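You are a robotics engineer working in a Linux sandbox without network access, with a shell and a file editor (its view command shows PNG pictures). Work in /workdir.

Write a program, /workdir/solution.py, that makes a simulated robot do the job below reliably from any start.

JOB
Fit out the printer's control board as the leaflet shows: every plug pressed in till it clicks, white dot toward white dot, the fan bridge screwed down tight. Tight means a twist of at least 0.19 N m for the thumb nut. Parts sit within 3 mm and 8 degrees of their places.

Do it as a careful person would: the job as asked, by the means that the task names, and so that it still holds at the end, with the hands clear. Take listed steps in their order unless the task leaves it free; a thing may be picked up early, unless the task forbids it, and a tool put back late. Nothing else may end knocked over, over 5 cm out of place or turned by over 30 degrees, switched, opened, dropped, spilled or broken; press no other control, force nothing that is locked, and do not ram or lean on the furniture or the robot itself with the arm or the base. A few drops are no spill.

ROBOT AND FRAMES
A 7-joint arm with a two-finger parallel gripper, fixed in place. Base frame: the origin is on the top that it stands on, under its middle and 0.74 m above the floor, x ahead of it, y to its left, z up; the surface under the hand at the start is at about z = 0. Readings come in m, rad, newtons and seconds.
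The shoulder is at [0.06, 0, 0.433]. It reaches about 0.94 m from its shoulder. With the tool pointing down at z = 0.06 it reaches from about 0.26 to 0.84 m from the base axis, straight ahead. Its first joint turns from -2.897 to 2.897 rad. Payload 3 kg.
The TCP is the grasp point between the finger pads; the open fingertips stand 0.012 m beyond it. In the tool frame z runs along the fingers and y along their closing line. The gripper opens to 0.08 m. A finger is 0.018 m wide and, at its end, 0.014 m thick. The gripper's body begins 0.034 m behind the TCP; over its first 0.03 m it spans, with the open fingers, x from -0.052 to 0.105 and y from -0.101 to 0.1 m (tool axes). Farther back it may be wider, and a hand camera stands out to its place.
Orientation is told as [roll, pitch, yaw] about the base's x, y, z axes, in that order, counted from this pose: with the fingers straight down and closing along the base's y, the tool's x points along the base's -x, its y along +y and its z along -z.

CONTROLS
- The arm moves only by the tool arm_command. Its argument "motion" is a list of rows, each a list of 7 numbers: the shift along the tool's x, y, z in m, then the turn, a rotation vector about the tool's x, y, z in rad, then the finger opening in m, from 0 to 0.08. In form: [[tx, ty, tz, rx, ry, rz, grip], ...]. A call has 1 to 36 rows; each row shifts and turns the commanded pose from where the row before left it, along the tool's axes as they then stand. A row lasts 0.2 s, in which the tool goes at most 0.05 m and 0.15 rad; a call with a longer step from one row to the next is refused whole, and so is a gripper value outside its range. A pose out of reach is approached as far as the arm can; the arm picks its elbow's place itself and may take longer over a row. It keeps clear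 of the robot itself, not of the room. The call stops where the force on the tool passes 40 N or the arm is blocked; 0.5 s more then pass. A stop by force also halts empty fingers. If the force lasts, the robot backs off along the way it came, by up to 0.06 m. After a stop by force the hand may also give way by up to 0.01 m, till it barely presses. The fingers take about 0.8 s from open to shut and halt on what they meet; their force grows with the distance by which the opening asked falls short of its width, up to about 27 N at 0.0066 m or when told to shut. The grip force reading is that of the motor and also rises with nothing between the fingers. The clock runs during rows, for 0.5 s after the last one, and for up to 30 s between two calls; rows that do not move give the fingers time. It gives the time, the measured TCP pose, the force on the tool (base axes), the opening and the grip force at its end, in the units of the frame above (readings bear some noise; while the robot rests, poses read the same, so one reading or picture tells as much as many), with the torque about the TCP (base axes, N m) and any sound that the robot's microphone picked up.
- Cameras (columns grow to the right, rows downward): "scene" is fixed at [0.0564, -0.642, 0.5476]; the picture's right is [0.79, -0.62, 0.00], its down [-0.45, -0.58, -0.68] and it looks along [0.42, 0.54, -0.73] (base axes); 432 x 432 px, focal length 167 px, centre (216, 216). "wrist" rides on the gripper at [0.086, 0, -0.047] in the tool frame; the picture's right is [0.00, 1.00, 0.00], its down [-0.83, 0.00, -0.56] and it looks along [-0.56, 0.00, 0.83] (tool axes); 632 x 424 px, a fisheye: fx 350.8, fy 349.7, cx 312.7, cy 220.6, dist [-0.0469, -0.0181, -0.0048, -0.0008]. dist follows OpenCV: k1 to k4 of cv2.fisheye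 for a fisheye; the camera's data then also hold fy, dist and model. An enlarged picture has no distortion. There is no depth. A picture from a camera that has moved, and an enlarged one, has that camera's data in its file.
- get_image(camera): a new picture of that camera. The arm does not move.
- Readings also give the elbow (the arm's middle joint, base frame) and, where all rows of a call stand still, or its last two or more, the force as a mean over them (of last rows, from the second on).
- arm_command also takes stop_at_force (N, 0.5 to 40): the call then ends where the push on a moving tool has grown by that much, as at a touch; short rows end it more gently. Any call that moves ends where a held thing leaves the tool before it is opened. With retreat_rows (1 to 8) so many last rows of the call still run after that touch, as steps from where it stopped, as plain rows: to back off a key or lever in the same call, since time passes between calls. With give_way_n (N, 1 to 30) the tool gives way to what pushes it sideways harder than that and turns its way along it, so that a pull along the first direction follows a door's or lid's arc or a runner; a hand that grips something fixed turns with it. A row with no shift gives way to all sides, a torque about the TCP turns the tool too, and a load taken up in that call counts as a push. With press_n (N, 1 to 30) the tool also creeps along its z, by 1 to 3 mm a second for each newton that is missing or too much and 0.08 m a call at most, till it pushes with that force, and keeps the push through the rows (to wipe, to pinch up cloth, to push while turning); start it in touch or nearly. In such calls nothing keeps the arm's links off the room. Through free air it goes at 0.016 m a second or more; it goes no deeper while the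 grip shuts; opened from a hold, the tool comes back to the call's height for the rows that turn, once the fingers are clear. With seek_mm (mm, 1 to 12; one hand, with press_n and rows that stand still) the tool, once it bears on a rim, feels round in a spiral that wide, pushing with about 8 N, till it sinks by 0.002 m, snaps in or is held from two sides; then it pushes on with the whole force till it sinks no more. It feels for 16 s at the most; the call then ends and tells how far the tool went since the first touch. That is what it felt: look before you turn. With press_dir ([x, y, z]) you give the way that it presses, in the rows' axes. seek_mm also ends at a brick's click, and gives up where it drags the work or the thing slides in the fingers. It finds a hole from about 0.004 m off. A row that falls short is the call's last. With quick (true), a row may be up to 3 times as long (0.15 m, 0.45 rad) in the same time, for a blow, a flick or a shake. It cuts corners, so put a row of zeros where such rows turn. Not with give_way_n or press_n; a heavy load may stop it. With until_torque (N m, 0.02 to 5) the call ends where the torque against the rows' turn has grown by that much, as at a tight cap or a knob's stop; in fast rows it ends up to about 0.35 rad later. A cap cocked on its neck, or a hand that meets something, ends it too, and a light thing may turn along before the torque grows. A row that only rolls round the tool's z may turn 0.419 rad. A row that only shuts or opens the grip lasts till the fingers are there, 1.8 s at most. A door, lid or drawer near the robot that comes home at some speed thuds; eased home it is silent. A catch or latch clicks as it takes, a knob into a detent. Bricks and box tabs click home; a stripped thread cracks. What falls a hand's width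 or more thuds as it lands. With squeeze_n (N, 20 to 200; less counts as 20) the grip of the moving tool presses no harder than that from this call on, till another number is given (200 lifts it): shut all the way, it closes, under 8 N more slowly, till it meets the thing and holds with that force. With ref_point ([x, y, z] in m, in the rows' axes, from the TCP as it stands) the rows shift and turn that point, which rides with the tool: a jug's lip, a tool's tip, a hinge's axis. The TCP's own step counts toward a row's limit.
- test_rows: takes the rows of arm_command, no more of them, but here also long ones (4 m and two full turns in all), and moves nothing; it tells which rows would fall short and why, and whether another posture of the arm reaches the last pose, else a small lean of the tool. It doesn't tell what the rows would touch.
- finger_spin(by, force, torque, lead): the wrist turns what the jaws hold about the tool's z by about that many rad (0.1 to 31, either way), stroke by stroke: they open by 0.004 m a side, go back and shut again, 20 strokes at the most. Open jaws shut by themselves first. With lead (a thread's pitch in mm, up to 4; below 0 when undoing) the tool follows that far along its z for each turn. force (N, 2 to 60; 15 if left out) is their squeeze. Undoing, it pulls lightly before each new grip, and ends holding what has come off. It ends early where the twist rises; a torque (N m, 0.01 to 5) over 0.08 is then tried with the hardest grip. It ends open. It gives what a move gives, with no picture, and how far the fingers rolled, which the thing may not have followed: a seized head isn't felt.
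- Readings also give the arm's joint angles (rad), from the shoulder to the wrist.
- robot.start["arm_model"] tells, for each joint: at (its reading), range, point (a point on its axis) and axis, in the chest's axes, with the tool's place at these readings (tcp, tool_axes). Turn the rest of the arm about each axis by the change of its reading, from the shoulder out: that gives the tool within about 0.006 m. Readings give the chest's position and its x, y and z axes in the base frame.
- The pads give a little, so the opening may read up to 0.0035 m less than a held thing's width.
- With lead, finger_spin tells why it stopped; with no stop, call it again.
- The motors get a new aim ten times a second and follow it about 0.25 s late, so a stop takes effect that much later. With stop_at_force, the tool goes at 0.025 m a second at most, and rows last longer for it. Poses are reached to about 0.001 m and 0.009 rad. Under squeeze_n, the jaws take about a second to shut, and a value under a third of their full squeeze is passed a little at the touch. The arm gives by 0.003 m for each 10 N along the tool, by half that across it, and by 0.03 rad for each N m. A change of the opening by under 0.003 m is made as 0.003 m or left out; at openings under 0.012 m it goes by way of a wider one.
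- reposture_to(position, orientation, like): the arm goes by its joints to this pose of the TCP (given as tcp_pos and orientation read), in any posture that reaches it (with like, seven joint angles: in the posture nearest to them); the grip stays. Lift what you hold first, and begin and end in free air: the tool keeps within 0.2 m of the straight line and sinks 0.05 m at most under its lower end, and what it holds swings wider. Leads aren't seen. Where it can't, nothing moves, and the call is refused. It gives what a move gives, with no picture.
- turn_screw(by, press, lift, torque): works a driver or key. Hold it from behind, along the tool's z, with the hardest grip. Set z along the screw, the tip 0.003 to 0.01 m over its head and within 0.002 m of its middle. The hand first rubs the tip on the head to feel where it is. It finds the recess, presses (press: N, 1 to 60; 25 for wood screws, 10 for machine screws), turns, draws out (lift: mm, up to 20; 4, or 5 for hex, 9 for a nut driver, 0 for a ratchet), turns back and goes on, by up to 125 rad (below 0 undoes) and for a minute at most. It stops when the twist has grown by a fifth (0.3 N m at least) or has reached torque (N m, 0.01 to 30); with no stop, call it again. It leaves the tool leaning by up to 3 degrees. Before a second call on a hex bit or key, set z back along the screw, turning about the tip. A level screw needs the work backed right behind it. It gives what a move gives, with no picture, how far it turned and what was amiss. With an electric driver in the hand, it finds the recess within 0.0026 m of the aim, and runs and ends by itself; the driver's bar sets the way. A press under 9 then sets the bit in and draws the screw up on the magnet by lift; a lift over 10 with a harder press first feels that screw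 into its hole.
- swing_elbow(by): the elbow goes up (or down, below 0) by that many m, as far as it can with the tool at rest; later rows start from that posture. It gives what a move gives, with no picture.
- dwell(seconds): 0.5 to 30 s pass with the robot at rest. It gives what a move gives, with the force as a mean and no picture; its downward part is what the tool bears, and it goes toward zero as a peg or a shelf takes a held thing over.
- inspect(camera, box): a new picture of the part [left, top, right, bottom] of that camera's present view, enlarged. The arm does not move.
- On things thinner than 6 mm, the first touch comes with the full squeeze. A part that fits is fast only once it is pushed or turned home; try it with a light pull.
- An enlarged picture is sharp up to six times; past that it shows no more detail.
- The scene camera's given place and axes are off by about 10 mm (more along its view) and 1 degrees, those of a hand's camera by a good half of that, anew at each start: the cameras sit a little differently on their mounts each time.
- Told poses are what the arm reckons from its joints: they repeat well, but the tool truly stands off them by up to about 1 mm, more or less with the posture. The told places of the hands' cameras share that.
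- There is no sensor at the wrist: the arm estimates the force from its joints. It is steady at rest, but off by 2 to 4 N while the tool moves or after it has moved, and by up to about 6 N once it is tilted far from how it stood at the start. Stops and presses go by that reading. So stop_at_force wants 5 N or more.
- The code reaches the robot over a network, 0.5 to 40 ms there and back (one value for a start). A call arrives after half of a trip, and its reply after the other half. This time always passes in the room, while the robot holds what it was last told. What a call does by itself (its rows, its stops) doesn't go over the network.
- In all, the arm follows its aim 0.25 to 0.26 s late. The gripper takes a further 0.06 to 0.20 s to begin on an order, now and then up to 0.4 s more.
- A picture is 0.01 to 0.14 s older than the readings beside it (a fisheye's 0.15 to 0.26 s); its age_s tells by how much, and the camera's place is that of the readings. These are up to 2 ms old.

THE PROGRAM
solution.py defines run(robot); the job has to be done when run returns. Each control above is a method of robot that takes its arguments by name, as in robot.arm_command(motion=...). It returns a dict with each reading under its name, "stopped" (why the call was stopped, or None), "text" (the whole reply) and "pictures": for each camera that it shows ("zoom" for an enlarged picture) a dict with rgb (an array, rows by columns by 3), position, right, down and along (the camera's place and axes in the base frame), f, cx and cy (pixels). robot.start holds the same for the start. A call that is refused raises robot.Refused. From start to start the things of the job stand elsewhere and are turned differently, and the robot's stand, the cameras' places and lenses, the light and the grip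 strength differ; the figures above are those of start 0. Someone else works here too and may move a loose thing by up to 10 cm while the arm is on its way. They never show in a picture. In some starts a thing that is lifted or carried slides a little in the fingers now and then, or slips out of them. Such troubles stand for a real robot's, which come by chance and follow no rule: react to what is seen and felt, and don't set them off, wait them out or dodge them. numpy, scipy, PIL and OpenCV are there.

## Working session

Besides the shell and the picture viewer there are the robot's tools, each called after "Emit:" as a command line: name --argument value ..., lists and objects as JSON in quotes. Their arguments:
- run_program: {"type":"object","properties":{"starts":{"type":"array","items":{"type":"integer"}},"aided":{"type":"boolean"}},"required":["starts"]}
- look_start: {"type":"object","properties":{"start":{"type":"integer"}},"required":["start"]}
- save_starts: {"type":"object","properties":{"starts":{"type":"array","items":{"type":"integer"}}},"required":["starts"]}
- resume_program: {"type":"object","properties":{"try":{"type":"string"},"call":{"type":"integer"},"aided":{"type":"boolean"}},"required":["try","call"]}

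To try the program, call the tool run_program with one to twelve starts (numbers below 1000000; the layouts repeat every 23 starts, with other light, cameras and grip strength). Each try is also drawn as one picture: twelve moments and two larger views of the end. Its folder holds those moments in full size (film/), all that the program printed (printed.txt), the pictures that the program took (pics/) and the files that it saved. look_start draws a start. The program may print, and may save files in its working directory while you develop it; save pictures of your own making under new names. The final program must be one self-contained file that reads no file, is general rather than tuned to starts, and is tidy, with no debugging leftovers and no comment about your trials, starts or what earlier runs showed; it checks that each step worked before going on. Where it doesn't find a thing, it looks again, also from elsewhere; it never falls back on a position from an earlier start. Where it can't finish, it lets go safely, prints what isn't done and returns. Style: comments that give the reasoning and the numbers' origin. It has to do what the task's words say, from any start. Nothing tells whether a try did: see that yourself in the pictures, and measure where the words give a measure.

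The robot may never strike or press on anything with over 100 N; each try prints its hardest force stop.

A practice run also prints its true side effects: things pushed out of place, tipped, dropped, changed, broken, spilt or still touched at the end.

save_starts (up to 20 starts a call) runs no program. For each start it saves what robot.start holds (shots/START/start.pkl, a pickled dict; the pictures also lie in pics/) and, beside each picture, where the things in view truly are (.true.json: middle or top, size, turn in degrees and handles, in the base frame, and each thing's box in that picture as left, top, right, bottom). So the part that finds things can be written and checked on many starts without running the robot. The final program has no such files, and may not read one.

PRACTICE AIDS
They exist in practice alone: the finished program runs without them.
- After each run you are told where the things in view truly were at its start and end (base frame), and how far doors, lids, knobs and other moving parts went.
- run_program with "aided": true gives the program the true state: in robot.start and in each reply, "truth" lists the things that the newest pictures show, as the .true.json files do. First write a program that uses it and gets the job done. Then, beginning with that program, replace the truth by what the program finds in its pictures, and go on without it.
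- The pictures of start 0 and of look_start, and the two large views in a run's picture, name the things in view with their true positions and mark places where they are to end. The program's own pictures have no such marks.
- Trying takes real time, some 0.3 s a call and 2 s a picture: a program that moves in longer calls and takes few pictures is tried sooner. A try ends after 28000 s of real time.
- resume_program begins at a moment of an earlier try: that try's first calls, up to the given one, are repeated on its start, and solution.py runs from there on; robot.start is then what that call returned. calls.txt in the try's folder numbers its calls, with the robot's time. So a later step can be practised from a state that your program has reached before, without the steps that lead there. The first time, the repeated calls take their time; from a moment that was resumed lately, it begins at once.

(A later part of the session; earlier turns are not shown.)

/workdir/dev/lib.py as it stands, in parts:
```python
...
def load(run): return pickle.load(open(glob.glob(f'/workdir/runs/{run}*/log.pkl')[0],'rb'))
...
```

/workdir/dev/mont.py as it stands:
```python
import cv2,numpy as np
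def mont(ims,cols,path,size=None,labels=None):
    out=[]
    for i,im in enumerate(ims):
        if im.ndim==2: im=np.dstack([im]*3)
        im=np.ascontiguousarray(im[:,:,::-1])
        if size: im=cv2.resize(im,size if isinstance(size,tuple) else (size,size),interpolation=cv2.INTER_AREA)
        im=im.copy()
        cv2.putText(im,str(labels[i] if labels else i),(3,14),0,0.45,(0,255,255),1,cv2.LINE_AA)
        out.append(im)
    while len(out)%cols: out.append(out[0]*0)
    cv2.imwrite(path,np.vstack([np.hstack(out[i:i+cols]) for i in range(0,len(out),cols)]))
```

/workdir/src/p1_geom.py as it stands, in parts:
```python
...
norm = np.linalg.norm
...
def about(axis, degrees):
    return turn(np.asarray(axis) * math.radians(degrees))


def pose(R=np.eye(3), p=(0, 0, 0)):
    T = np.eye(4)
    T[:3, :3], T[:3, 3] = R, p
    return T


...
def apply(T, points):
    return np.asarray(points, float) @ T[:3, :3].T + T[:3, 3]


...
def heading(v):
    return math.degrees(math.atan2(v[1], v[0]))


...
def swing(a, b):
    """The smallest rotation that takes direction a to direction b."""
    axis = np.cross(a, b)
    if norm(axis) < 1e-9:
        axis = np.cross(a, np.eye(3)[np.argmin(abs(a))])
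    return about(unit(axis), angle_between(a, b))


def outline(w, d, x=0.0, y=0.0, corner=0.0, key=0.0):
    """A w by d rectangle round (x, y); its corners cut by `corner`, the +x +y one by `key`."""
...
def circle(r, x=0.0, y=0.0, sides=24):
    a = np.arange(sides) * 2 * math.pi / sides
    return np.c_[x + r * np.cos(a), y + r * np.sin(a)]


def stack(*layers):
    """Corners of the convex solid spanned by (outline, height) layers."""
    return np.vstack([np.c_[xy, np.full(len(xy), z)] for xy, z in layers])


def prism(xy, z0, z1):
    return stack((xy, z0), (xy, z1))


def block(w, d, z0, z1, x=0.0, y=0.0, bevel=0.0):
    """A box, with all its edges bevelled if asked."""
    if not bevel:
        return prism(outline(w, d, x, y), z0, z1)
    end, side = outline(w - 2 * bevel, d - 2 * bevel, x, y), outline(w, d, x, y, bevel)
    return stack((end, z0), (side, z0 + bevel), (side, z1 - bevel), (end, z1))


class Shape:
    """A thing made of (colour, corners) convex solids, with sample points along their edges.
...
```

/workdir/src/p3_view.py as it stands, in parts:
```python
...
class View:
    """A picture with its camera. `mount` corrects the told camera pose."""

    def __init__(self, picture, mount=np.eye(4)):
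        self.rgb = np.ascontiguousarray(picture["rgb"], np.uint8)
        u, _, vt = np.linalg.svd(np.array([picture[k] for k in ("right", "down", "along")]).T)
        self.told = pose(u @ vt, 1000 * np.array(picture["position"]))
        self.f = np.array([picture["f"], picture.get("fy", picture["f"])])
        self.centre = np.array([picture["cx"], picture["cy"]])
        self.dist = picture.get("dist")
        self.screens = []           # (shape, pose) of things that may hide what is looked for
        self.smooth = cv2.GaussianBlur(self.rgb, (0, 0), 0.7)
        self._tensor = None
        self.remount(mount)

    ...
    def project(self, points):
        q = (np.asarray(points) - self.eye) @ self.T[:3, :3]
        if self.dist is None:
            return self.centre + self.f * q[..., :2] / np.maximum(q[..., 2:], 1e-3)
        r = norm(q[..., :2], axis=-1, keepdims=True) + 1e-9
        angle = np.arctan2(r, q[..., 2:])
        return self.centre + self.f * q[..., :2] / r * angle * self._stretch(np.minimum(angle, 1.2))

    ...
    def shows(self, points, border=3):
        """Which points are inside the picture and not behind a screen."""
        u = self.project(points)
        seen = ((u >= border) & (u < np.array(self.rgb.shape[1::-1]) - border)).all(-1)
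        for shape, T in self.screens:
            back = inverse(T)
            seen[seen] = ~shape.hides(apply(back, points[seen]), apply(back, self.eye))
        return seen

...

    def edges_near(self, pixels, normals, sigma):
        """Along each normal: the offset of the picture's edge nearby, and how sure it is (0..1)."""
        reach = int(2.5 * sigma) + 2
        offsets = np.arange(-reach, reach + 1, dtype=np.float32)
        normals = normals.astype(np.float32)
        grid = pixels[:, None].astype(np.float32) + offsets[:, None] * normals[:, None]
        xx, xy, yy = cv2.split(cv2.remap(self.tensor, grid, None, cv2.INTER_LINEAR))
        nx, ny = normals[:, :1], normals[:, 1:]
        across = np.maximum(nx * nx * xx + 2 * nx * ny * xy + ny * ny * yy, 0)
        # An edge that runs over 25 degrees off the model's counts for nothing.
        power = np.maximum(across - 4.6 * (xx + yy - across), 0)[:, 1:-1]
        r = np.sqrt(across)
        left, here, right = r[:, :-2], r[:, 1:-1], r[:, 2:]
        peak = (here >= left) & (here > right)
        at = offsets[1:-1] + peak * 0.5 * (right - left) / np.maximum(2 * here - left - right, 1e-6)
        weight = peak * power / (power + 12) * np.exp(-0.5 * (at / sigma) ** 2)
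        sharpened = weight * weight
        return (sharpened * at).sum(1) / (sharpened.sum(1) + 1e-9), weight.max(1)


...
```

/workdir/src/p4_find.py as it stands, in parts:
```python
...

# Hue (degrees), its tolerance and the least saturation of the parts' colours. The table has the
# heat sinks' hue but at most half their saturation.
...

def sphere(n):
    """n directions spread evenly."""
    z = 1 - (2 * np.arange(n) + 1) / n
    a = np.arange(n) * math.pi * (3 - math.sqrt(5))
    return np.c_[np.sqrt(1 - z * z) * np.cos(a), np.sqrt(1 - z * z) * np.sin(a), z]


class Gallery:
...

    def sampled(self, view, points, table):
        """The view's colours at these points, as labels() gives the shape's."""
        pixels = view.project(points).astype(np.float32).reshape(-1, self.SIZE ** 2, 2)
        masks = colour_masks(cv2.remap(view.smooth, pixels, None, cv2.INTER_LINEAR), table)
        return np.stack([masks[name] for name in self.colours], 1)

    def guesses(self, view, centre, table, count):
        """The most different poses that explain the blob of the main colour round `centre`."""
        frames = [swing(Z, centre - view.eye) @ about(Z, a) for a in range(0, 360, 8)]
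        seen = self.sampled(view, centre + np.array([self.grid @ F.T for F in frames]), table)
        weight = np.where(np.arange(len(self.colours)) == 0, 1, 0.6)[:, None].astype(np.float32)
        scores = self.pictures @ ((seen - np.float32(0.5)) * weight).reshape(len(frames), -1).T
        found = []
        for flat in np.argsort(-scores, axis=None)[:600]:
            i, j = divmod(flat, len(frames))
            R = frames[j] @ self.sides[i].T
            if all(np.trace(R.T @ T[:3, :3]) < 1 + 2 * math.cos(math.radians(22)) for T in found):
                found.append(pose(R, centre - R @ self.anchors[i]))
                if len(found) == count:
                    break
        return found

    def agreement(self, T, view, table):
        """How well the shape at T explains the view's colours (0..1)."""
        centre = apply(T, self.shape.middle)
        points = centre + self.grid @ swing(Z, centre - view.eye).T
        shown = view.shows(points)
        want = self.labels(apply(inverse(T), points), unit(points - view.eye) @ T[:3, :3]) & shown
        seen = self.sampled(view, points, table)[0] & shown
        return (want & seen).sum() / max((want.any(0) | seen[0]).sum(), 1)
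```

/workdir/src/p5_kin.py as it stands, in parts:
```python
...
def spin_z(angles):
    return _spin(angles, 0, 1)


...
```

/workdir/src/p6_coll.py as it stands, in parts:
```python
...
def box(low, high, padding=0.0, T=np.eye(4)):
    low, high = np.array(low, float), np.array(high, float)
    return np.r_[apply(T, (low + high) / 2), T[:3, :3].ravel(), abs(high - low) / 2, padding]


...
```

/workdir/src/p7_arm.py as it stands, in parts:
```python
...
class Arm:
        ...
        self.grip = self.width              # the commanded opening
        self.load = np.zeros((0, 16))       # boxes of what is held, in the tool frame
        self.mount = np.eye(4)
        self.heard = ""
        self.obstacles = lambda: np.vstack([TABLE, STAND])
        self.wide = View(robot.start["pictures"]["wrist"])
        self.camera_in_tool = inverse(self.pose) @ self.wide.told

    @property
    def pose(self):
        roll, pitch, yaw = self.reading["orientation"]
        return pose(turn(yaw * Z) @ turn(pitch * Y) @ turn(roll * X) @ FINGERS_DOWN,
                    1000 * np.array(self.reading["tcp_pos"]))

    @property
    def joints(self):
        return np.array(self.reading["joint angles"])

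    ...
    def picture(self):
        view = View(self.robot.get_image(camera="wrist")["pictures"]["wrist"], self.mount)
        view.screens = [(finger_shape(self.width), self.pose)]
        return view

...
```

View /workdir/pics/a.jpg

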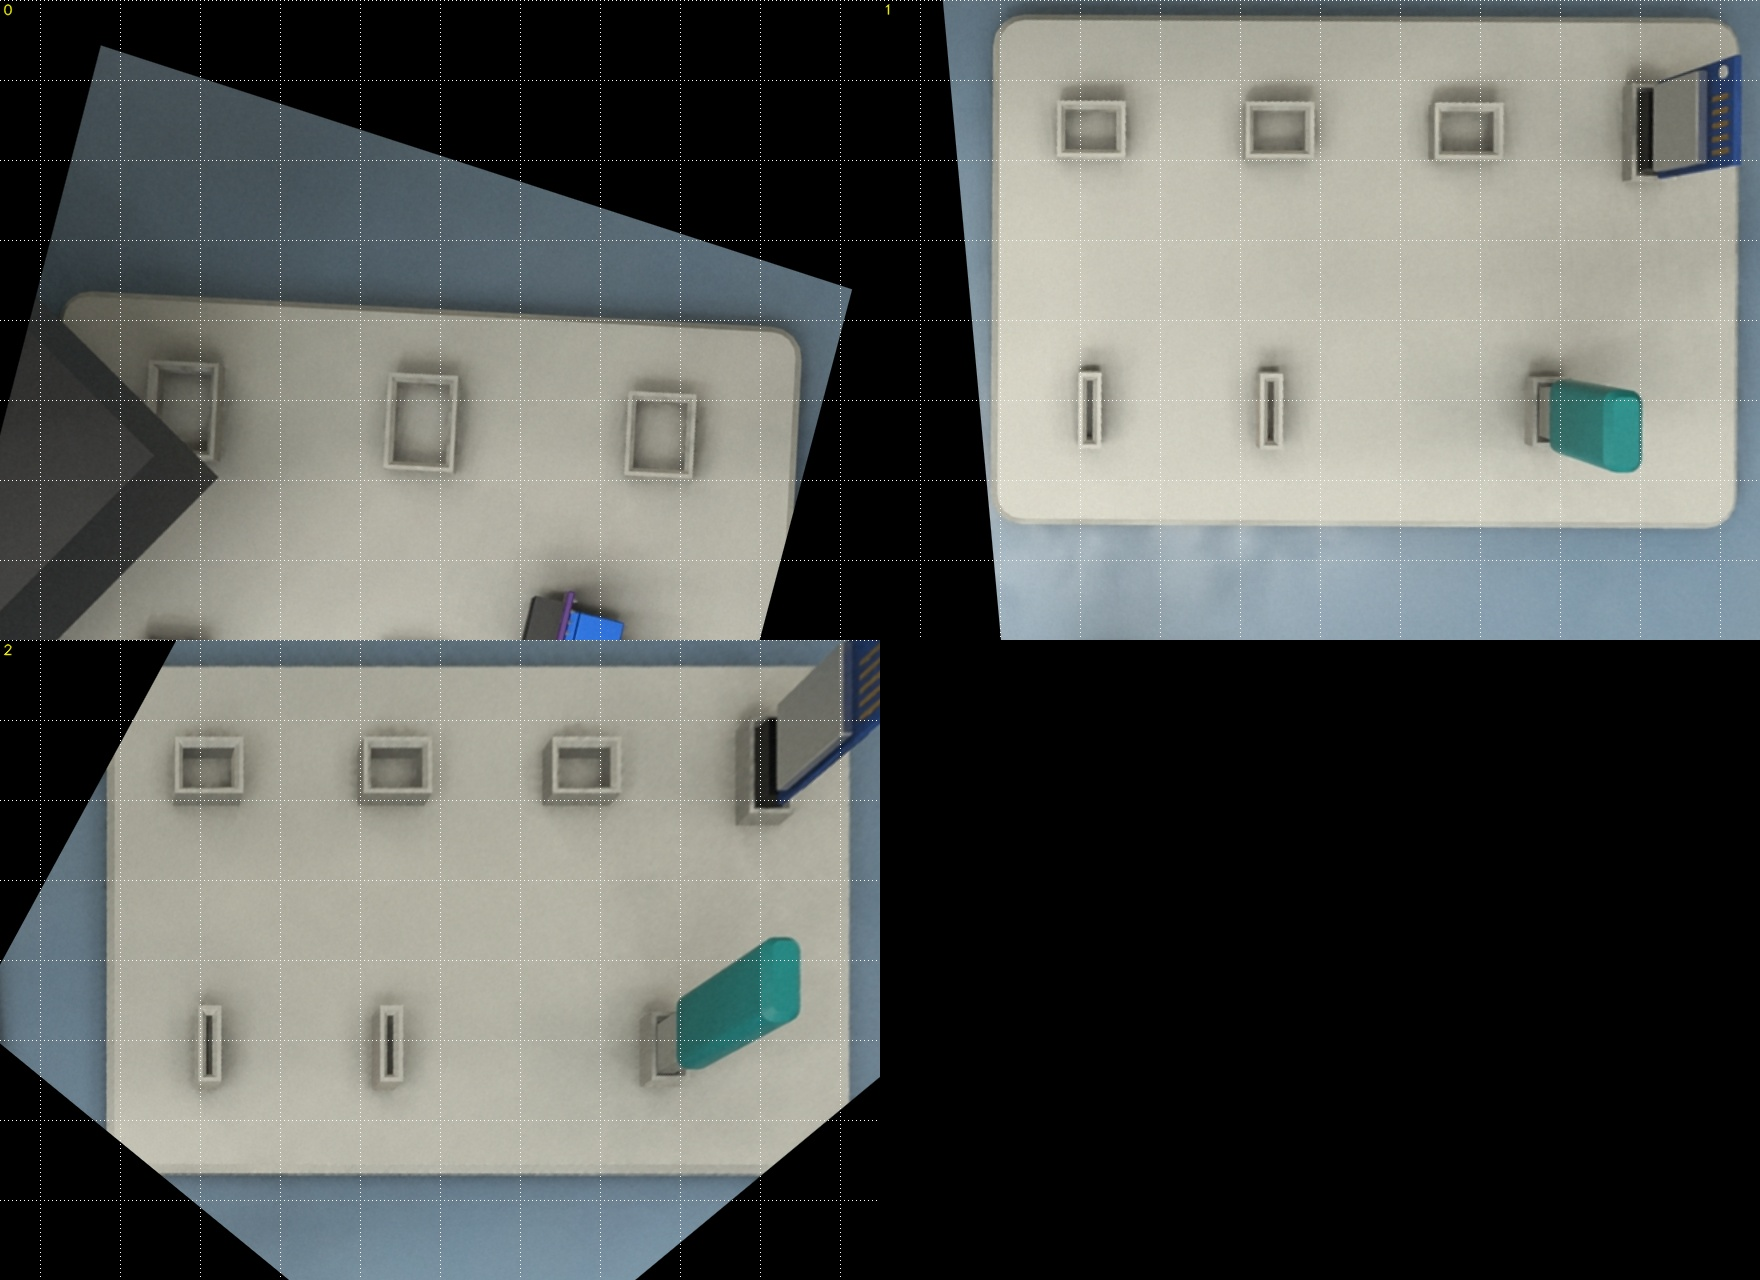

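```bash
cd /workdir
cat > src/p2_things.py <<'E'
# ----------------------------------------------------------------------------------------------
# The things of the job. All sizes were measured by fitting these models to enlarged pictures.
# A part's frame: the middle of its underside, z up as it is fitted, its white dot toward +y.
# ----------------------------------------------------------------------------------------------

class Kind:
    """A kind of part.

    `blocks` are (w, d, z0, z1, y, axes): its bulk, and the axes along which fingers may close on
    each piece. `turns` are the turns about z that leave it the same. `lean` is how far from
    upright it may be let go on the table and still settle upright, about half its tipping angle.
    """

    def __init__(self, name, main, solids, blocks, turns=(0,), lean=0, fillers=(), spacing=1.0):
        self.name, self.main, self.blocks, self.turns, self.lean = name, main, blocks, turns, lean
        self.shape = Shape(solids, spacing, fillers)
        self.boxes = np.array([box((-w / 2, y - d / 2, z0), (w / 2, y + d / 2, z1)) for w, d, z0, z1, y, _ in blocks])
        self.height = self.shape.high[2]
        self.radius = norm(self.shape.high - self.shape.low) / 2
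        self.round = len(turns) > 2


def keyed_foot(w, d, height, key):
    side = outline(w, d, key=key)
    return stack((outline(w - 1.6, d - 1.6, key=key - 0.5), 0), (side, 0.8), (side, height))


def dot(x, y, z):
    return "white", prism(circle(1.5, x, y, 12), z, z + 0.1)


def driver(name, colour):
    return Kind(name, colour,
                [("black", keyed_foot(12.4, 19, 8, 3)), ("purple", block(16.5, 25, 8, 9.6, bevel=0.3)),
                 (colour, block(13.2, 13.7, 9.6, 11.7, 0, -1)), dot(5.4, 9.6, 9.6),
                 *[(colour, block(1.4, 13.6, 11.7, 22.9, x, -1)) for x in (-5.75, 5.75)]],
                [(12.4, 19, 0, 8, 0, ""), (16.5, 25, 8, 9.6, 0, "xy"), (13.2, 13.7, 9.6, 22.9, -1, "xy")],
                lean=13, fillers=[(colour, block(11.5, 13.4, 11.7, 22.8, 0, -1))])


def fuse(name, colour):
    blades = [stack((outline(0.3, 3.5, 0, y), 0), (outline(1.2, 5.2, 0, y), 0.7), (outline(1.2, 5.2, 0, y), 6.7))
              for y in (-4.6, 4.6)]
    return Kind(name, colour, [(colour, block(5.3, 19, 6.7, 19, bevel=0.7)), *[("white", b) for b in blades]],
                [(1.2, 14.4, 0, 6.7, 0, ""), (5.3, 19, 6.7, 19, 0, "xy")], turns=(0, 180))


ANY_TURN = tuple(range(0, 360, 15))
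BLUE, GOLD = driver("blue driver", "blue"), driver("gold driver", "yellow")
RED, YELLOW = fuse("red fuse", "red"), fuse("yellow fuse", "yellow")
GREEN = Kind("green plug", "green",
             [("green", keyed_foot(12, 9, 7.9, 2.5)), ("green", block(15, 15, 7.9, 21.8, bevel=0.8)), dot(5, 5, 21.8),
              *[("black", block(4.6, 0.1, 10.8, 16.9, x, -7.55)) for x in (-3.6, 3.6)]],
             [(12, 9, 0, 7.9, 0, ""), (15, 15, 7.9, 21.8, 0, "xy")], lean=10)
RELAY = Kind("relay", "orange",
             [("black", keyed_foot(12, 16, 5.9, 3)), ("orange", block(17, 22, 5.9, 23.8, bevel=0.8)), dot(5.5, 8, 23.8)],
             [(12, 16, 0, 5.9, 0, ""), (17, 22, 5.9, 23.8, 0, "xy")], lean=10)
RADIO = Kind("wireless module", "blue",
             [("black", keyed_foot(6, 19, 7.9, 2)), ("blue", block(1.6, 24, 7.9, 39.9)),
              ("white", block(2.6, 21.2, 10.2, 29.4, -2.0, bevel=0.5)), ("black", block(2.6, 20.2, 10.4, 29.4, 2.0)),
              ("white", np.roll(prism(circle(1.5, 9, 36, 12), -0.9, 0.9), 1, axis=1)),
              *[("yellow", block(0.1, 1.2, 32, 38, -0.85, y)) for y in np.arange(-8.6, 4, 3)]],
             [(6, 19, 0, 7.9, 0, ""), (1.6, 24, 7.9, 39.9, 0, "y"), (6.7, 21.2, 10.2, 29.4, 0, "x")])
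STICK = Kind("firmware stick", "teal",
             [("white", block(4.4, 12.1, 0, 12.4)),
              ("teal", stack((rounded(8.3, 18, 3), 12.4), (rounded(8.3, 18, 3), 40.4), (rounded(5.3, 15, 1.5), 42)))],
             [(4.4, 12.1, 0, 12.4, 0, ""), (8.3, 18, 12.4, 42, 0, "xy")], turns=(0, 180))
SPACER = Kind("spacer", "white",
              [("white", stack((circle(7.4), 0), (circle(8), 0.6), (circle(8), 33.4), (circle(7.4), 34))),
               ("any", prism(circle(3.3), -0.03, 34.03))], [(16, 16, 0, 34, 0, "y")], ANY_TURN, lean=12)
NUT = Kind("thumb nut", "yellow",
           [("yellow", prism(circle(12.4), 5, 14)), ("any", prism(circle(3.35), -0.03, 14.03))],
           [(14, 14, 0, 5, 0, ""), (24.6, 24.6, 5, 14, 0, "y")], ANY_TURN, lean=20,
           fillers=[("yellow", prism(circle(7), 0, 5))])
BRIDGE = Kind("fan bridge", "orange",
              [("orange", block(220, 44, 0, 4)), *[("any", prism(circle(3.45, x, 0, 12), -0.03, 4.03)) for x in (-96, 96)],
               *[("black", prism(rounded(40, 40, 3) + [x, 0], 4, 14)) for x in (-46, 0, 46)],
               *[("white", prism(circle(8.2, x, 0, 16), 14, 14.03)) for x in (-46, 0, 46)]],
              [(220, 44, 0, 4, 0, "y"), (132, 40, 4, 14, 0, "y")], turns=(0, 180), lean=20, spacing=2)

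# The board's frame: the middle of the circuit board's top, x along it, y toward the leaflet.
BOARD_TOP = 9.8
POSTS = ((-96, 35), (96, 35))
POST_TOP = 45.4
SOCKETS = [  # plug, x, y, opening w and d, height; in the leaflet's order (its steps 2 to 7)
    *[(BLUE, x, 35, 13.05, 19.6, 7.4) for x in (-64, -32, 0, 32)], (GOLD, 64, 35, 13.05, 19.6, 7.4),
    *[(GREEN, x, -40, 12.6, 9.6, 7.4) for x in (-92, -66, -40)],
    (RED, -12, -40, 1.8, 15, 6.3), (YELLOW, 10, -40, 1.8, 15, 6.3), (RELAY, 38, -40, 12.6, 16.6, 5.4),
    (RADIO, 68, -40, 6.6, 19.6, 7.4), (STICK, 94, -40, 5, 12.5, 10.5)]


def board_model():
    solids = [("pcb", block(220, 140, -1.6, 0))]
    boxes = [box((-110, -70, -6), (110, 70, 0)), box((-129, -87, -10), (129, 87, -5.7)),
             box((-105, -8, 0), (-83, 2, 8)), box((-71, 61, 0), (71, 68, 6))]
    for kind, x, y, w, d, h in SOCKETS:
        wall = 1.5 if kind is STICK else 2
        profile = ((wall, 0), (wall, h), (1, h), (0, h - 1), (0, 0))    # with the 1 mm lead-in
        solids += [("any", stack(*[(outline(w + 2 * out, d + 2 * out, x, y)[[k - 1, k]], z) for out, z in profile]))
                   for k in range(4)]
        boxes.append(box((x - w / 2 - wall, y - d / 2 - wall, 0), (x + w / 2 + wall, y + d / 2 + wall, h)))
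        if len(kind.turns) == 1:
            solids.append(dot(x + w / 2 + 2.7, y + d / 2 + 6.2, -0.05))
    solids += [("any", block(12.7, 6.3, 0, 6, x, 64.5)) for x in range(-64, 65, 32)]
    solids += [("any", prism(circle(4, x, -3, 16), 0, 7.8)) for x in (-100, -88)]
    for x, y in POSTS:
        thread, tip = circle(3.05, x, y, 16), circle(2.2, x, y, 16)
        solids += [("any", prism(circle(2.8, x, y, 16), 0, 35.4)),
                   ("any", stack((thread, 35.4), (thread, 45.1), (tip, POST_TOP)))]
        boxes.append(box((x - 3, y - 3, 0), (x + 3, y + 3, POST_TOP)))
    return Shape(solids, 1.6, [("any", block(258, 174, -9.8, -5.8))]), np.array(boxes)


BOARD, BOARD_BOXES = board_model()


def holder_model(pockets):
    """A 6 mm tray with pockets (x, y, w, d) whose walls stand 4.5 mm high."""
    solids = [("white", block(w, d, 6, 10.5, x, y)) for x, y, w, d in pockets]
    solids.append(("white", prism(rounded(188, 128, 8), 0, 6)))
    return Shape(solids, 2.5), np.array([box(corners.min(0), corners.max(0)) for _, corners in solids])


DRIVER_HOLDER = holder_model([(x, y, 17.6, 24.2) for x in (-60, 0, 60) for y in (-35, 35)])
PLUG_HOLDER = holder_model([*[(x, 35, 17.2, 14.2) for x in (-69, -22, 25)], (70, 35, 11.2, 24.2),
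                            (-69.5, -35, 6.2, 19.4), (-24, -35, 6.2, 19.4), (46, -35, 9.5, 17.2)])

# The leaflet is a card folded like a roof; its frame is the middle of its front foot.
LEAFLET_HALF, LEAFLET_RIDGE, LEAFLET_BACK = 209, np.array([0, 147, 265]), 190
LEAFLET = Shape([("white", np.array([side * LEAFLET_HALF * X + corner for side in (-1, 1)
                                     for corner in (0 * Y, LEAFLET_RIDGE, LEAFLET_BACK * Y)]))], 6)
LEAFLET_BOXES = np.array([
    box((-LEAFLET_HALF, 0, 0), (LEAFLET_HALF, 0, norm(LEAFLET_RIDGE - foot)), 6, pose(swing(Z, LEAFLET_RIDGE - foot), foot))
    for foot in np.outer(np.linspace(0, LEAFLET_BACK, 4), Y)])


@functools.lru_cache
def finger_shape(opening):
    """The fingers as they hide things from the wrist camera (tool frame)."""
    solids = [("any", block(44, 204, -80, -34))]
    for side in (-1, 1):
        y = side * (opening / 2 + 7)
        solids += [("any", block(19, 15, -7, 12.8, 0, y)),
                   ("any", stack((outline(21, 10, 0, y + side * 4), -7), (outline(23, 18, 0, y + side * 13), -34)))]
    return Shape(solids, spacing=50)
E
python - <<'E'
import re
s=open('/workdir/src/p1_geom.py').read()
s=s.replace('''def stack(*layers):''','''def rounded(w, d, r):
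    """A w by d rectangle with corners of radius r."""
    quarter = circle(r, w / 2 - r, d / 2 - r, 16)[:5]
    return np.vstack([quarter * signs for signs in itertools.product((-1, 1), repeat=2)])


def stack(*layers):''')
open('/workdir/src/p1_geom.py','w').write(s)
E
cd src; git mv 2>/dev/null; mv p5_kin.py q2.py; mv p6_coll.py q3.py; mv p2_things.py q4.py; mv p3_view.py q5.py; mv p4_find.py q6.py; mv q2.py p2_kin.py; mv q3.py p3_coll.py; mv q4.py p4_things.py; mv q5.py p5_view.py; mv q6.py p6_find.py; ls; cd ..; cat dev/t_col.py; time python -c "
import sys; sys.path.insert(0,'dev')
from lib import *
print(len(BOARD.points),len(BOARD.planes))"; which git
```

```text
p1_geom.py
p2_kin.py
p3_coll.py
p4_things.py
p5_view.py
p6_find.py
p7_arm.py
from lib import *
bl=lambda c:np.log(c[...,2]/c[...,0])
for i in list(range(0,25))+[46]:
    d=pickle.load(open(f'../shots/{i}/start.pkl','rb')); v=View(d['pictures']['wrist']); f=v.smooth.astype('f4')+.5
    hsv=cv2.cvtColor(f,cv2.COLOR_RGB2HSV)
    t=f[(abs(hsv[...,0]-205)<25)&(hsv[...,1]>.1)&(hsv[...,2]>50)]; tab=np.median(t,0)
    pad=np.median(f[350:375,145:160].reshape(-1,3),0)
    T=json.load(open(f'../shots/{i}/pics/000_wrist.true.json'))['things']; h=None; sp=[]
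    for x in T:
        if 'stick' in x['name']:
            u=v.project(np.array(x['centre'])*[1000,1000,0]+[0,0,6]+about(Z,x['yaw'])@[-25,25,0]).astype(int)
            if 0<u[0]<630 and 0<u[1]<330: h=f[u[1],u[0]]
        if 'spacer' in x['name']:
            u=v.project(np.array(x['centre'])*[1000,1000,600]).astype(int)
            if 0<u[0]<630 and 0<u[1]<330: sp+=[bl(f[u[1],u[0]]),f[u[1],u[0]].max()/tab[2]]
    print(i,tab.round(),np.percentile(bl(t),[2,50,98]),'pad',bl(pad).round(2),'holder',h is not None and np.array([bl(h),h.max()/tab[2]]),np.array(sp))
for run,i,pts in (('008',5,[(330,260),(350,420),(100,100)]),('008',12,[(310,330),(310,250),(200,410),(310,560),(310,100)]),('005',9,[(250,470),(330,460),(100,200),(500,500)])):
    f=View(load(run)[i]['c']).smooth.astype(float); print([(f[y,x],bl(f[y,x]).round(2)) for x,y in pts])
6504 686
real	0m0.600s
user	0m0.689s
sys	0m0.066s
which: no git in (/usr/local/sbin:/usr/local/bin:/usr/sbin:/usr/bin:/sbin:/bin)
```

```bash
cd /workdir; python - <<'E'
s=open('src/p6_find.py').read()
a=s.index('# Hue (degrees)'); b=s.index('def sphere')
s=s[:a]+'''# Hue (degrees), its tolerance and the least saturation of the colours, once the picture is
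# balanced so that the table has TABLE_COLOUR. The table has the heat sinks' hue, but is paler.
TABLE_COLOUR = np.array([100.0, 121, 142])
HUES = {"blue": (220, 18, 0.52), "purple": (272, 26, 0.33), "yellow": (45, 13, 0.42),
        "orange": (20, 11, 0.42), "red": (355, 13, 0.38), "green": (126, 20, 0.33),
        "teal": (177, 13, 0.42), "pcb": (138, 32, 0.2)}


def white_balance(rgb):
    """A camera's colour gains, from a wide picture: the table is the bluest large thing in it."""
    pixels = cv2.blur(np.array(rgb, np.float32), (3, 3))[::3, ::3].reshape(-1, 3)
    pixels = pixels[pixels.min(1) > 35]
    blueness = pixels[:, 2] / pixels[:, 0]
    table = np.median(pixels[abs(np.log(blueness / np.percentile(blueness, 90))) < 0.12], axis=0)
    return (TABLE_COLOUR / table * table[1] / TABLE_COLOUR[1]).astype(np.float32)


def colour_masks(rgb):
    """Masks of the named colours in a balanced picture."""
    rgb = rgb.astype(np.float32) + 0.5
    hue, saturation, value = cv2.split(cv2.cvtColor(rgb, cv2.COLOR_RGB2HSV))
    tinted = value * saturation > 11
    masks = {name: (abs((hue - middle + 180) % 360 - 180) < span) & (saturation > least) & tinted
             for name, (middle, span, least) in HUES.items()}
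    plain = ~np.any(list(masks.values()), axis=0)
    masks["table"] = plain & (rgb[..., 2] > 1.15 * rgb[..., 0]) & (abs(hue - 208) < 30) & (value > 32)
    masks["black"] = plain & ~masks["table"] & (value < 95)
    masks["white"] = plain & ~masks["table"] & (value > 65)
    return masks


def place_flat(views, tests, low, high, frame=np.eye(4)):
    """Where a large thing stands: the pose on the table that best passes colour tests.

    A test is (points, colour, weight); x, y and the turn are tried between `low` and `high` in
    `frame`, at random and then ever nearer the best. Gives the pose and its score.
    """
    def score(trials):
        R, total = frame[:3, :3] @ spin_z(np.radians(trials[:, 2])), 0
        for points, colour, weight in tests:
            points = points @ R.transpose(0, 2, 1) + apply(frame, trials * [1, 1, 0])[:, None]
            votes = sum(view.votes(points, colour) for view in views)
            total = total + weight * np.sign(votes).mean(1)
        return total

    random = np.random.default_rng(0)
    trials, spread = random.uniform(low, high, (12000, 3)), (np.array(high) - low) / 25
    for _ in range(7):
        best = trials[np.argsort(-score(trials))[:60]]
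        trials = np.vstack([best, np.repeat(best, 15, axis=0) + random.normal(size=(900, 3)) * spread])
        spread = spread * 0.6
    return frame @ pose(about(Z, best[0, 2]), best[0] * [1, 1, 0]), score(best[:1])[0]


def rim(w, d, z, count=7):
    """Points round a w by d rectangle."""
    corners = outline(w, d)
    return stack(*[(corners + share * (np.roll(corners, 1, 0) - corners), z) for share in np.arange(count) / count])


def sight_board(views, near, within):
    tests = [(np.vstack([rim(205, 125, 10, 5), rim(120, 20, 10, 3)]), "pcb", 0.6), (rim(240, 160, 5, 5), "pcb", -0.2),
             (rim(290, 205, 0, 5), "table", 0.2)]
    return place_flat(views, tests, (*(near[:2] - within), 0), (*(near[:2] + within), 180))


'''+s[b:]
s=s.replace("def sampled(self, view, points, table):","def sampled(self, view, points):").replace("cv2.INTER_LINEAR), table)","cv2.INTER_LINEAR))").replace("centre, table, count","centre, count").replace("for F in frames]), table)","for F in frames]))").replace("def agreement(self, T, view, table)","def agreement(self, T, view)").replace("points, table)","points)")
open('src/p6_find.py','w').write(s)
s=open('src/p5_view.py').read()
s=s.replace('''    """A picture with its camera. `mount` corrects the told camera pose."""

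    def __init__(self, picture, mount=np.eye(4)):''','''    """A picture with its camera. `mount` corrects the told camera pose, `gains` its colours."""

    def __init__(self, picture, mount=np.eye(4), gains=None):''')
s=s.replace('''        self.smooth = cv2.GaussianBlur(self.rgb, (0, 0), 0.7)
        self._tensor = None
''','''        self.gains = white_balance(self.rgb) if gains is None else gains
        self.smooth = cv2.GaussianBlur(self.rgb * self.gains, (0, 0), 0.7)
        self.size = np.array(self.rgb.shape[1::-1])
''')
s=s.replace("(u < np.array(self.rgb.shape[1::-1]) - border)","(u < self.size - border)")
a=s.index("    @property\n    def tensor"); b=s.index("    def edges_near")
s=s[:a]+'''    def shadow(self, shape, T, grown=0):
        """Mask of the pixels that the shape covers, grown by so many pixels."""
        mask = np.zeros(self.size[::-1], np.uint8)
        for span in shape.spans:
            corners = apply(T, shape.corners[span])
            # Points between the corners too, as the fisheye bends straight edges.
            between = [corners + share * (corners[:, None] - corners) for share in (0.15, 0.3, 0.5)]
            points = np.reshape(between, (-1, 3)) if len(corners) <= 8 else corners
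            points = points[(points - self.eye) @ self.T[:3, 2] > 5]
            if len(points) > 2:
                polygon = cv2.convexHull(self.project(points).round().astype(np.int32))
                cv2.fillConvexPoly(mask, polygon, 1)
                cv2.polylines(mask, [polygon], True, 1, 1 + 2 * grown)
        return mask > 0

    @functools.cached_property
    def open(self):
        """Mask of the pixels that no screen covers, within the lens's circle."""
        mask = np.ones(self.size[::-1], bool)
        if self.dist is not None:
            rows, columns = np.indices(mask.shape)
            mask = np.hypot(columns - self.centre[0], rows - self.centre[1]) < 0.95 * self.f[0]
        for shape, T in self.screens:
            mask &= ~self.shadow(shape, T, 3)
        return mask

    @functools.cached_property
    def masks(self):
        return colour_masks(self.smooth)

    def votes(self, points, colour):
        """For each point: 1 where the picture has that colour, -1 where another, 0 where unseen."""
        pixels = self.project(points).round()
        inside = np.clip(pixels, 0, self.size - 1).astype(int)
        at = inside[..., 1], inside[..., 0]
        return ((pixels == inside).all(-1) & self.open[at]) * (2 * self.masks[colour][at].astype(np.int8) - 1)

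    @functools.cached_property
    def tensor(self):
        """Colour gradient products (xx, xy, yy), in units of the picture's grain."""
        # The root lets edges between dark faces count about as much as bright ones.
        image = cv2.GaussianBlur(np.sqrt(self.rgb.astype(np.float32) + 12), (0, 0), 0.9)
        gx, gy = cv2.Sobel(image, cv2.CV_32F, 1, 0), cv2.Sobel(image, cv2.CV_32F, 0, 1)
        add = np.ones((1, 3), np.float32)
        products = cv2.merge([cv2.transform(p, add) for p in (gx * gx, gx * gy, gy * gy)])
        grain = np.percentile(products[::5, ::5, 0] + products[::5, ::5, 2], 40)
        return products / np.float32(grain + 0.03)

'''+s[b:]
open('src/p5_view.py','w').write(s)
E
cat > dev/t_sb.py <<'E'
from lib import *
ims=[]
for i in list(range(0,24)):
    d=pickle.load(open(f'../shots/{i}/start.pkl','rb')); v=View(d['pictures']['scene']); w=View(d['pictures']['wrist'])
    t=time.time(); T,s=sight_board([v],np.array([300.,0]),np.array([500,700])); 
    print(i,round(s,2),T[:2,3].round(),round(heading(T[:3,0])),v.gains,w.gains,round(time.time()-t,1),np.round(d['tcp_pos'],2),np.round(d['orientation'],1))
    im=v.rgb.copy(); u=v.project(apply(T,rim(220,140,10,1))); cv2.polylines(im,[u.round().astype('i4')],True,(255,0,0))
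    c=u.mean(0).astype(int); ims.append(cv2.getRectSubPix(im,(160,160),tuple(map(float,c))))
mont(ims,6,'../pics/a.jpg',300)
E
cd dev; python t_sb.py
```

```text
0 0.87 [ 422. -277.] 132 [0.98 1.   1.01] [0.98 1.   1.07] 0.1 [ 0.33 -0.36  0.28] [0. 0. 0.]
1 0.87 [495. 298.] 0 [0.95 1.   1.04] [1.01 1.   1.02] 0.1 [0.45 0.33 0.34] [0. 0. 0.]
2 0.72 [ 459. -162.] 138 [0.97 1.   1.09] [0.97 1.   1.06] 0.1 [ 0.37 -0.38  0.3 ] [0. 0. 0.]
3 0.74 [399. 302.] 1 [1.07 1.   1.03] [0.98 1.   1.08] 0.1 [ 0.48 -0.08  0.33] [ 0.  0. -0.]
4 0.7 [ 508. -114.] 144 [0.99 1.   1.04] [1.01 1.   1.03] 0.1 [ 0.48 -0.1   0.35] [ 0.  0. -0.]
5 0.98 [570. 210.] 48 [1.02 1.   1.09] [0.95 1.   1.1 ] 0.1 [0.24 0.31 0.35] [0. 0. 0.]
6 0.74 [398. 307.] -2 [0.91 1.   1.08] [0.9  1.   1.09] 0.1 [ 0.54 -0.07  0.27] [0. 0. 0.]
7 0.91 [ 255. -442.] 91 [1.04 1.   1.04] [0.97 1.   1.11] 0.1 [ 0.25 -0.39  0.3 ] [0. 0. 0.]
8 0.92 [ 455. -186.] 133 [0.99 1.   1.07] [1.   1.   1.06] 0.1 [ 0.48 -0.05  0.32] [0. 0. 0.]
9 0.92 [511. 160.] 1 [0.88 1.   1.21] [0.97 1.   1.11] 0.1 [ 0.5 -0.2  0.3] [0. 0. 0.]
10 0.83 [ 192. -420.] 88 [0.95 1.   1.1 ] [0.91 1.   1.11] 0.1 [ 0.01 -0.41  0.35] [ 0.  0. -0.]
11 0.94 [ 527. -179.] 133 [0.97 1.   1.08] [0.97 1.   1.06] 0.1 [0.48 0.08 0.26] [0. 0. 0.]
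12 0.94 [541. 163.] -4 [0.98 1.   1.07] [1.   1.   1.06] 0.1 [0.13 0.42 0.27] [0. 0. 0.]
13 0.85 [573. 134.] 47 [0.97 1.   1.09] [0.92 1.   1.12] 0.1 [ 0.46 -0.02  0.37] [0. 0. 0.]
14 1.0 [479.  52.] 44 [0.89 1.   1.15] [0.91 1.   1.12] 0.1 [ 0.4  -0.2   0.37] [-0.  0.  0.]
15 1.0 [557. 142.] 43 [0.86 1.   1.15] [0.93 1.   1.1 ] 0.1 [ 0.46 -0.15  0.31] [0. 0. 0.]
16 0.12 [ 227. -607.] 165 [0.93 1.   1.12] [0.94 1.   1.09] 0.1 [ 0.48 -0.02  0.29] [0. 0. 0.]
17 0.81 [625. 217.] 43 [0.91 1.   1.16] [0.92 1.   1.18] 0.1 [ 0.47 -0.1   0.26] [ 0.  0. -0.]
18 0.96 [532. 297.] -2 [0.99 1.   1.04] [1.   1.   1.05] 0.1 [0.45 0.33 0.32] [0. 0. 0.]
19 0.89 [532. 169.] 176 [0.82 1.   1.27] [0.98 1.   1.14] 0.1 [0.35 0.25 0.27] [ 0.  0. -0.]
20 0.98 [584. 118.] 0 [0.94 1.   1.05] [0.93 1.   1.06] 0.1 [0.29 0.32 0.32] [-0.  0.  0.]
21 0.81 [ 255. -461.] 88 [0.91 1.   1.12] [0.92 1.   1.11] 0.1 [ 0.11 -0.44  0.36] [ 0.  0. -0.]
22 0.66 [495. 202.] 180 [0.96 1.   1.07] [0.93 1.   1.1 ] 0.1 [0.29 0.35 0.33] [0. 0. 0.]
23 0.96 [ 435. -262.] 138 [0.97 1.   1.06] [1.01 1.   1.07] 0.1 [ 0.38 -0.27  0.3 ] [0. 0. 0.]
```

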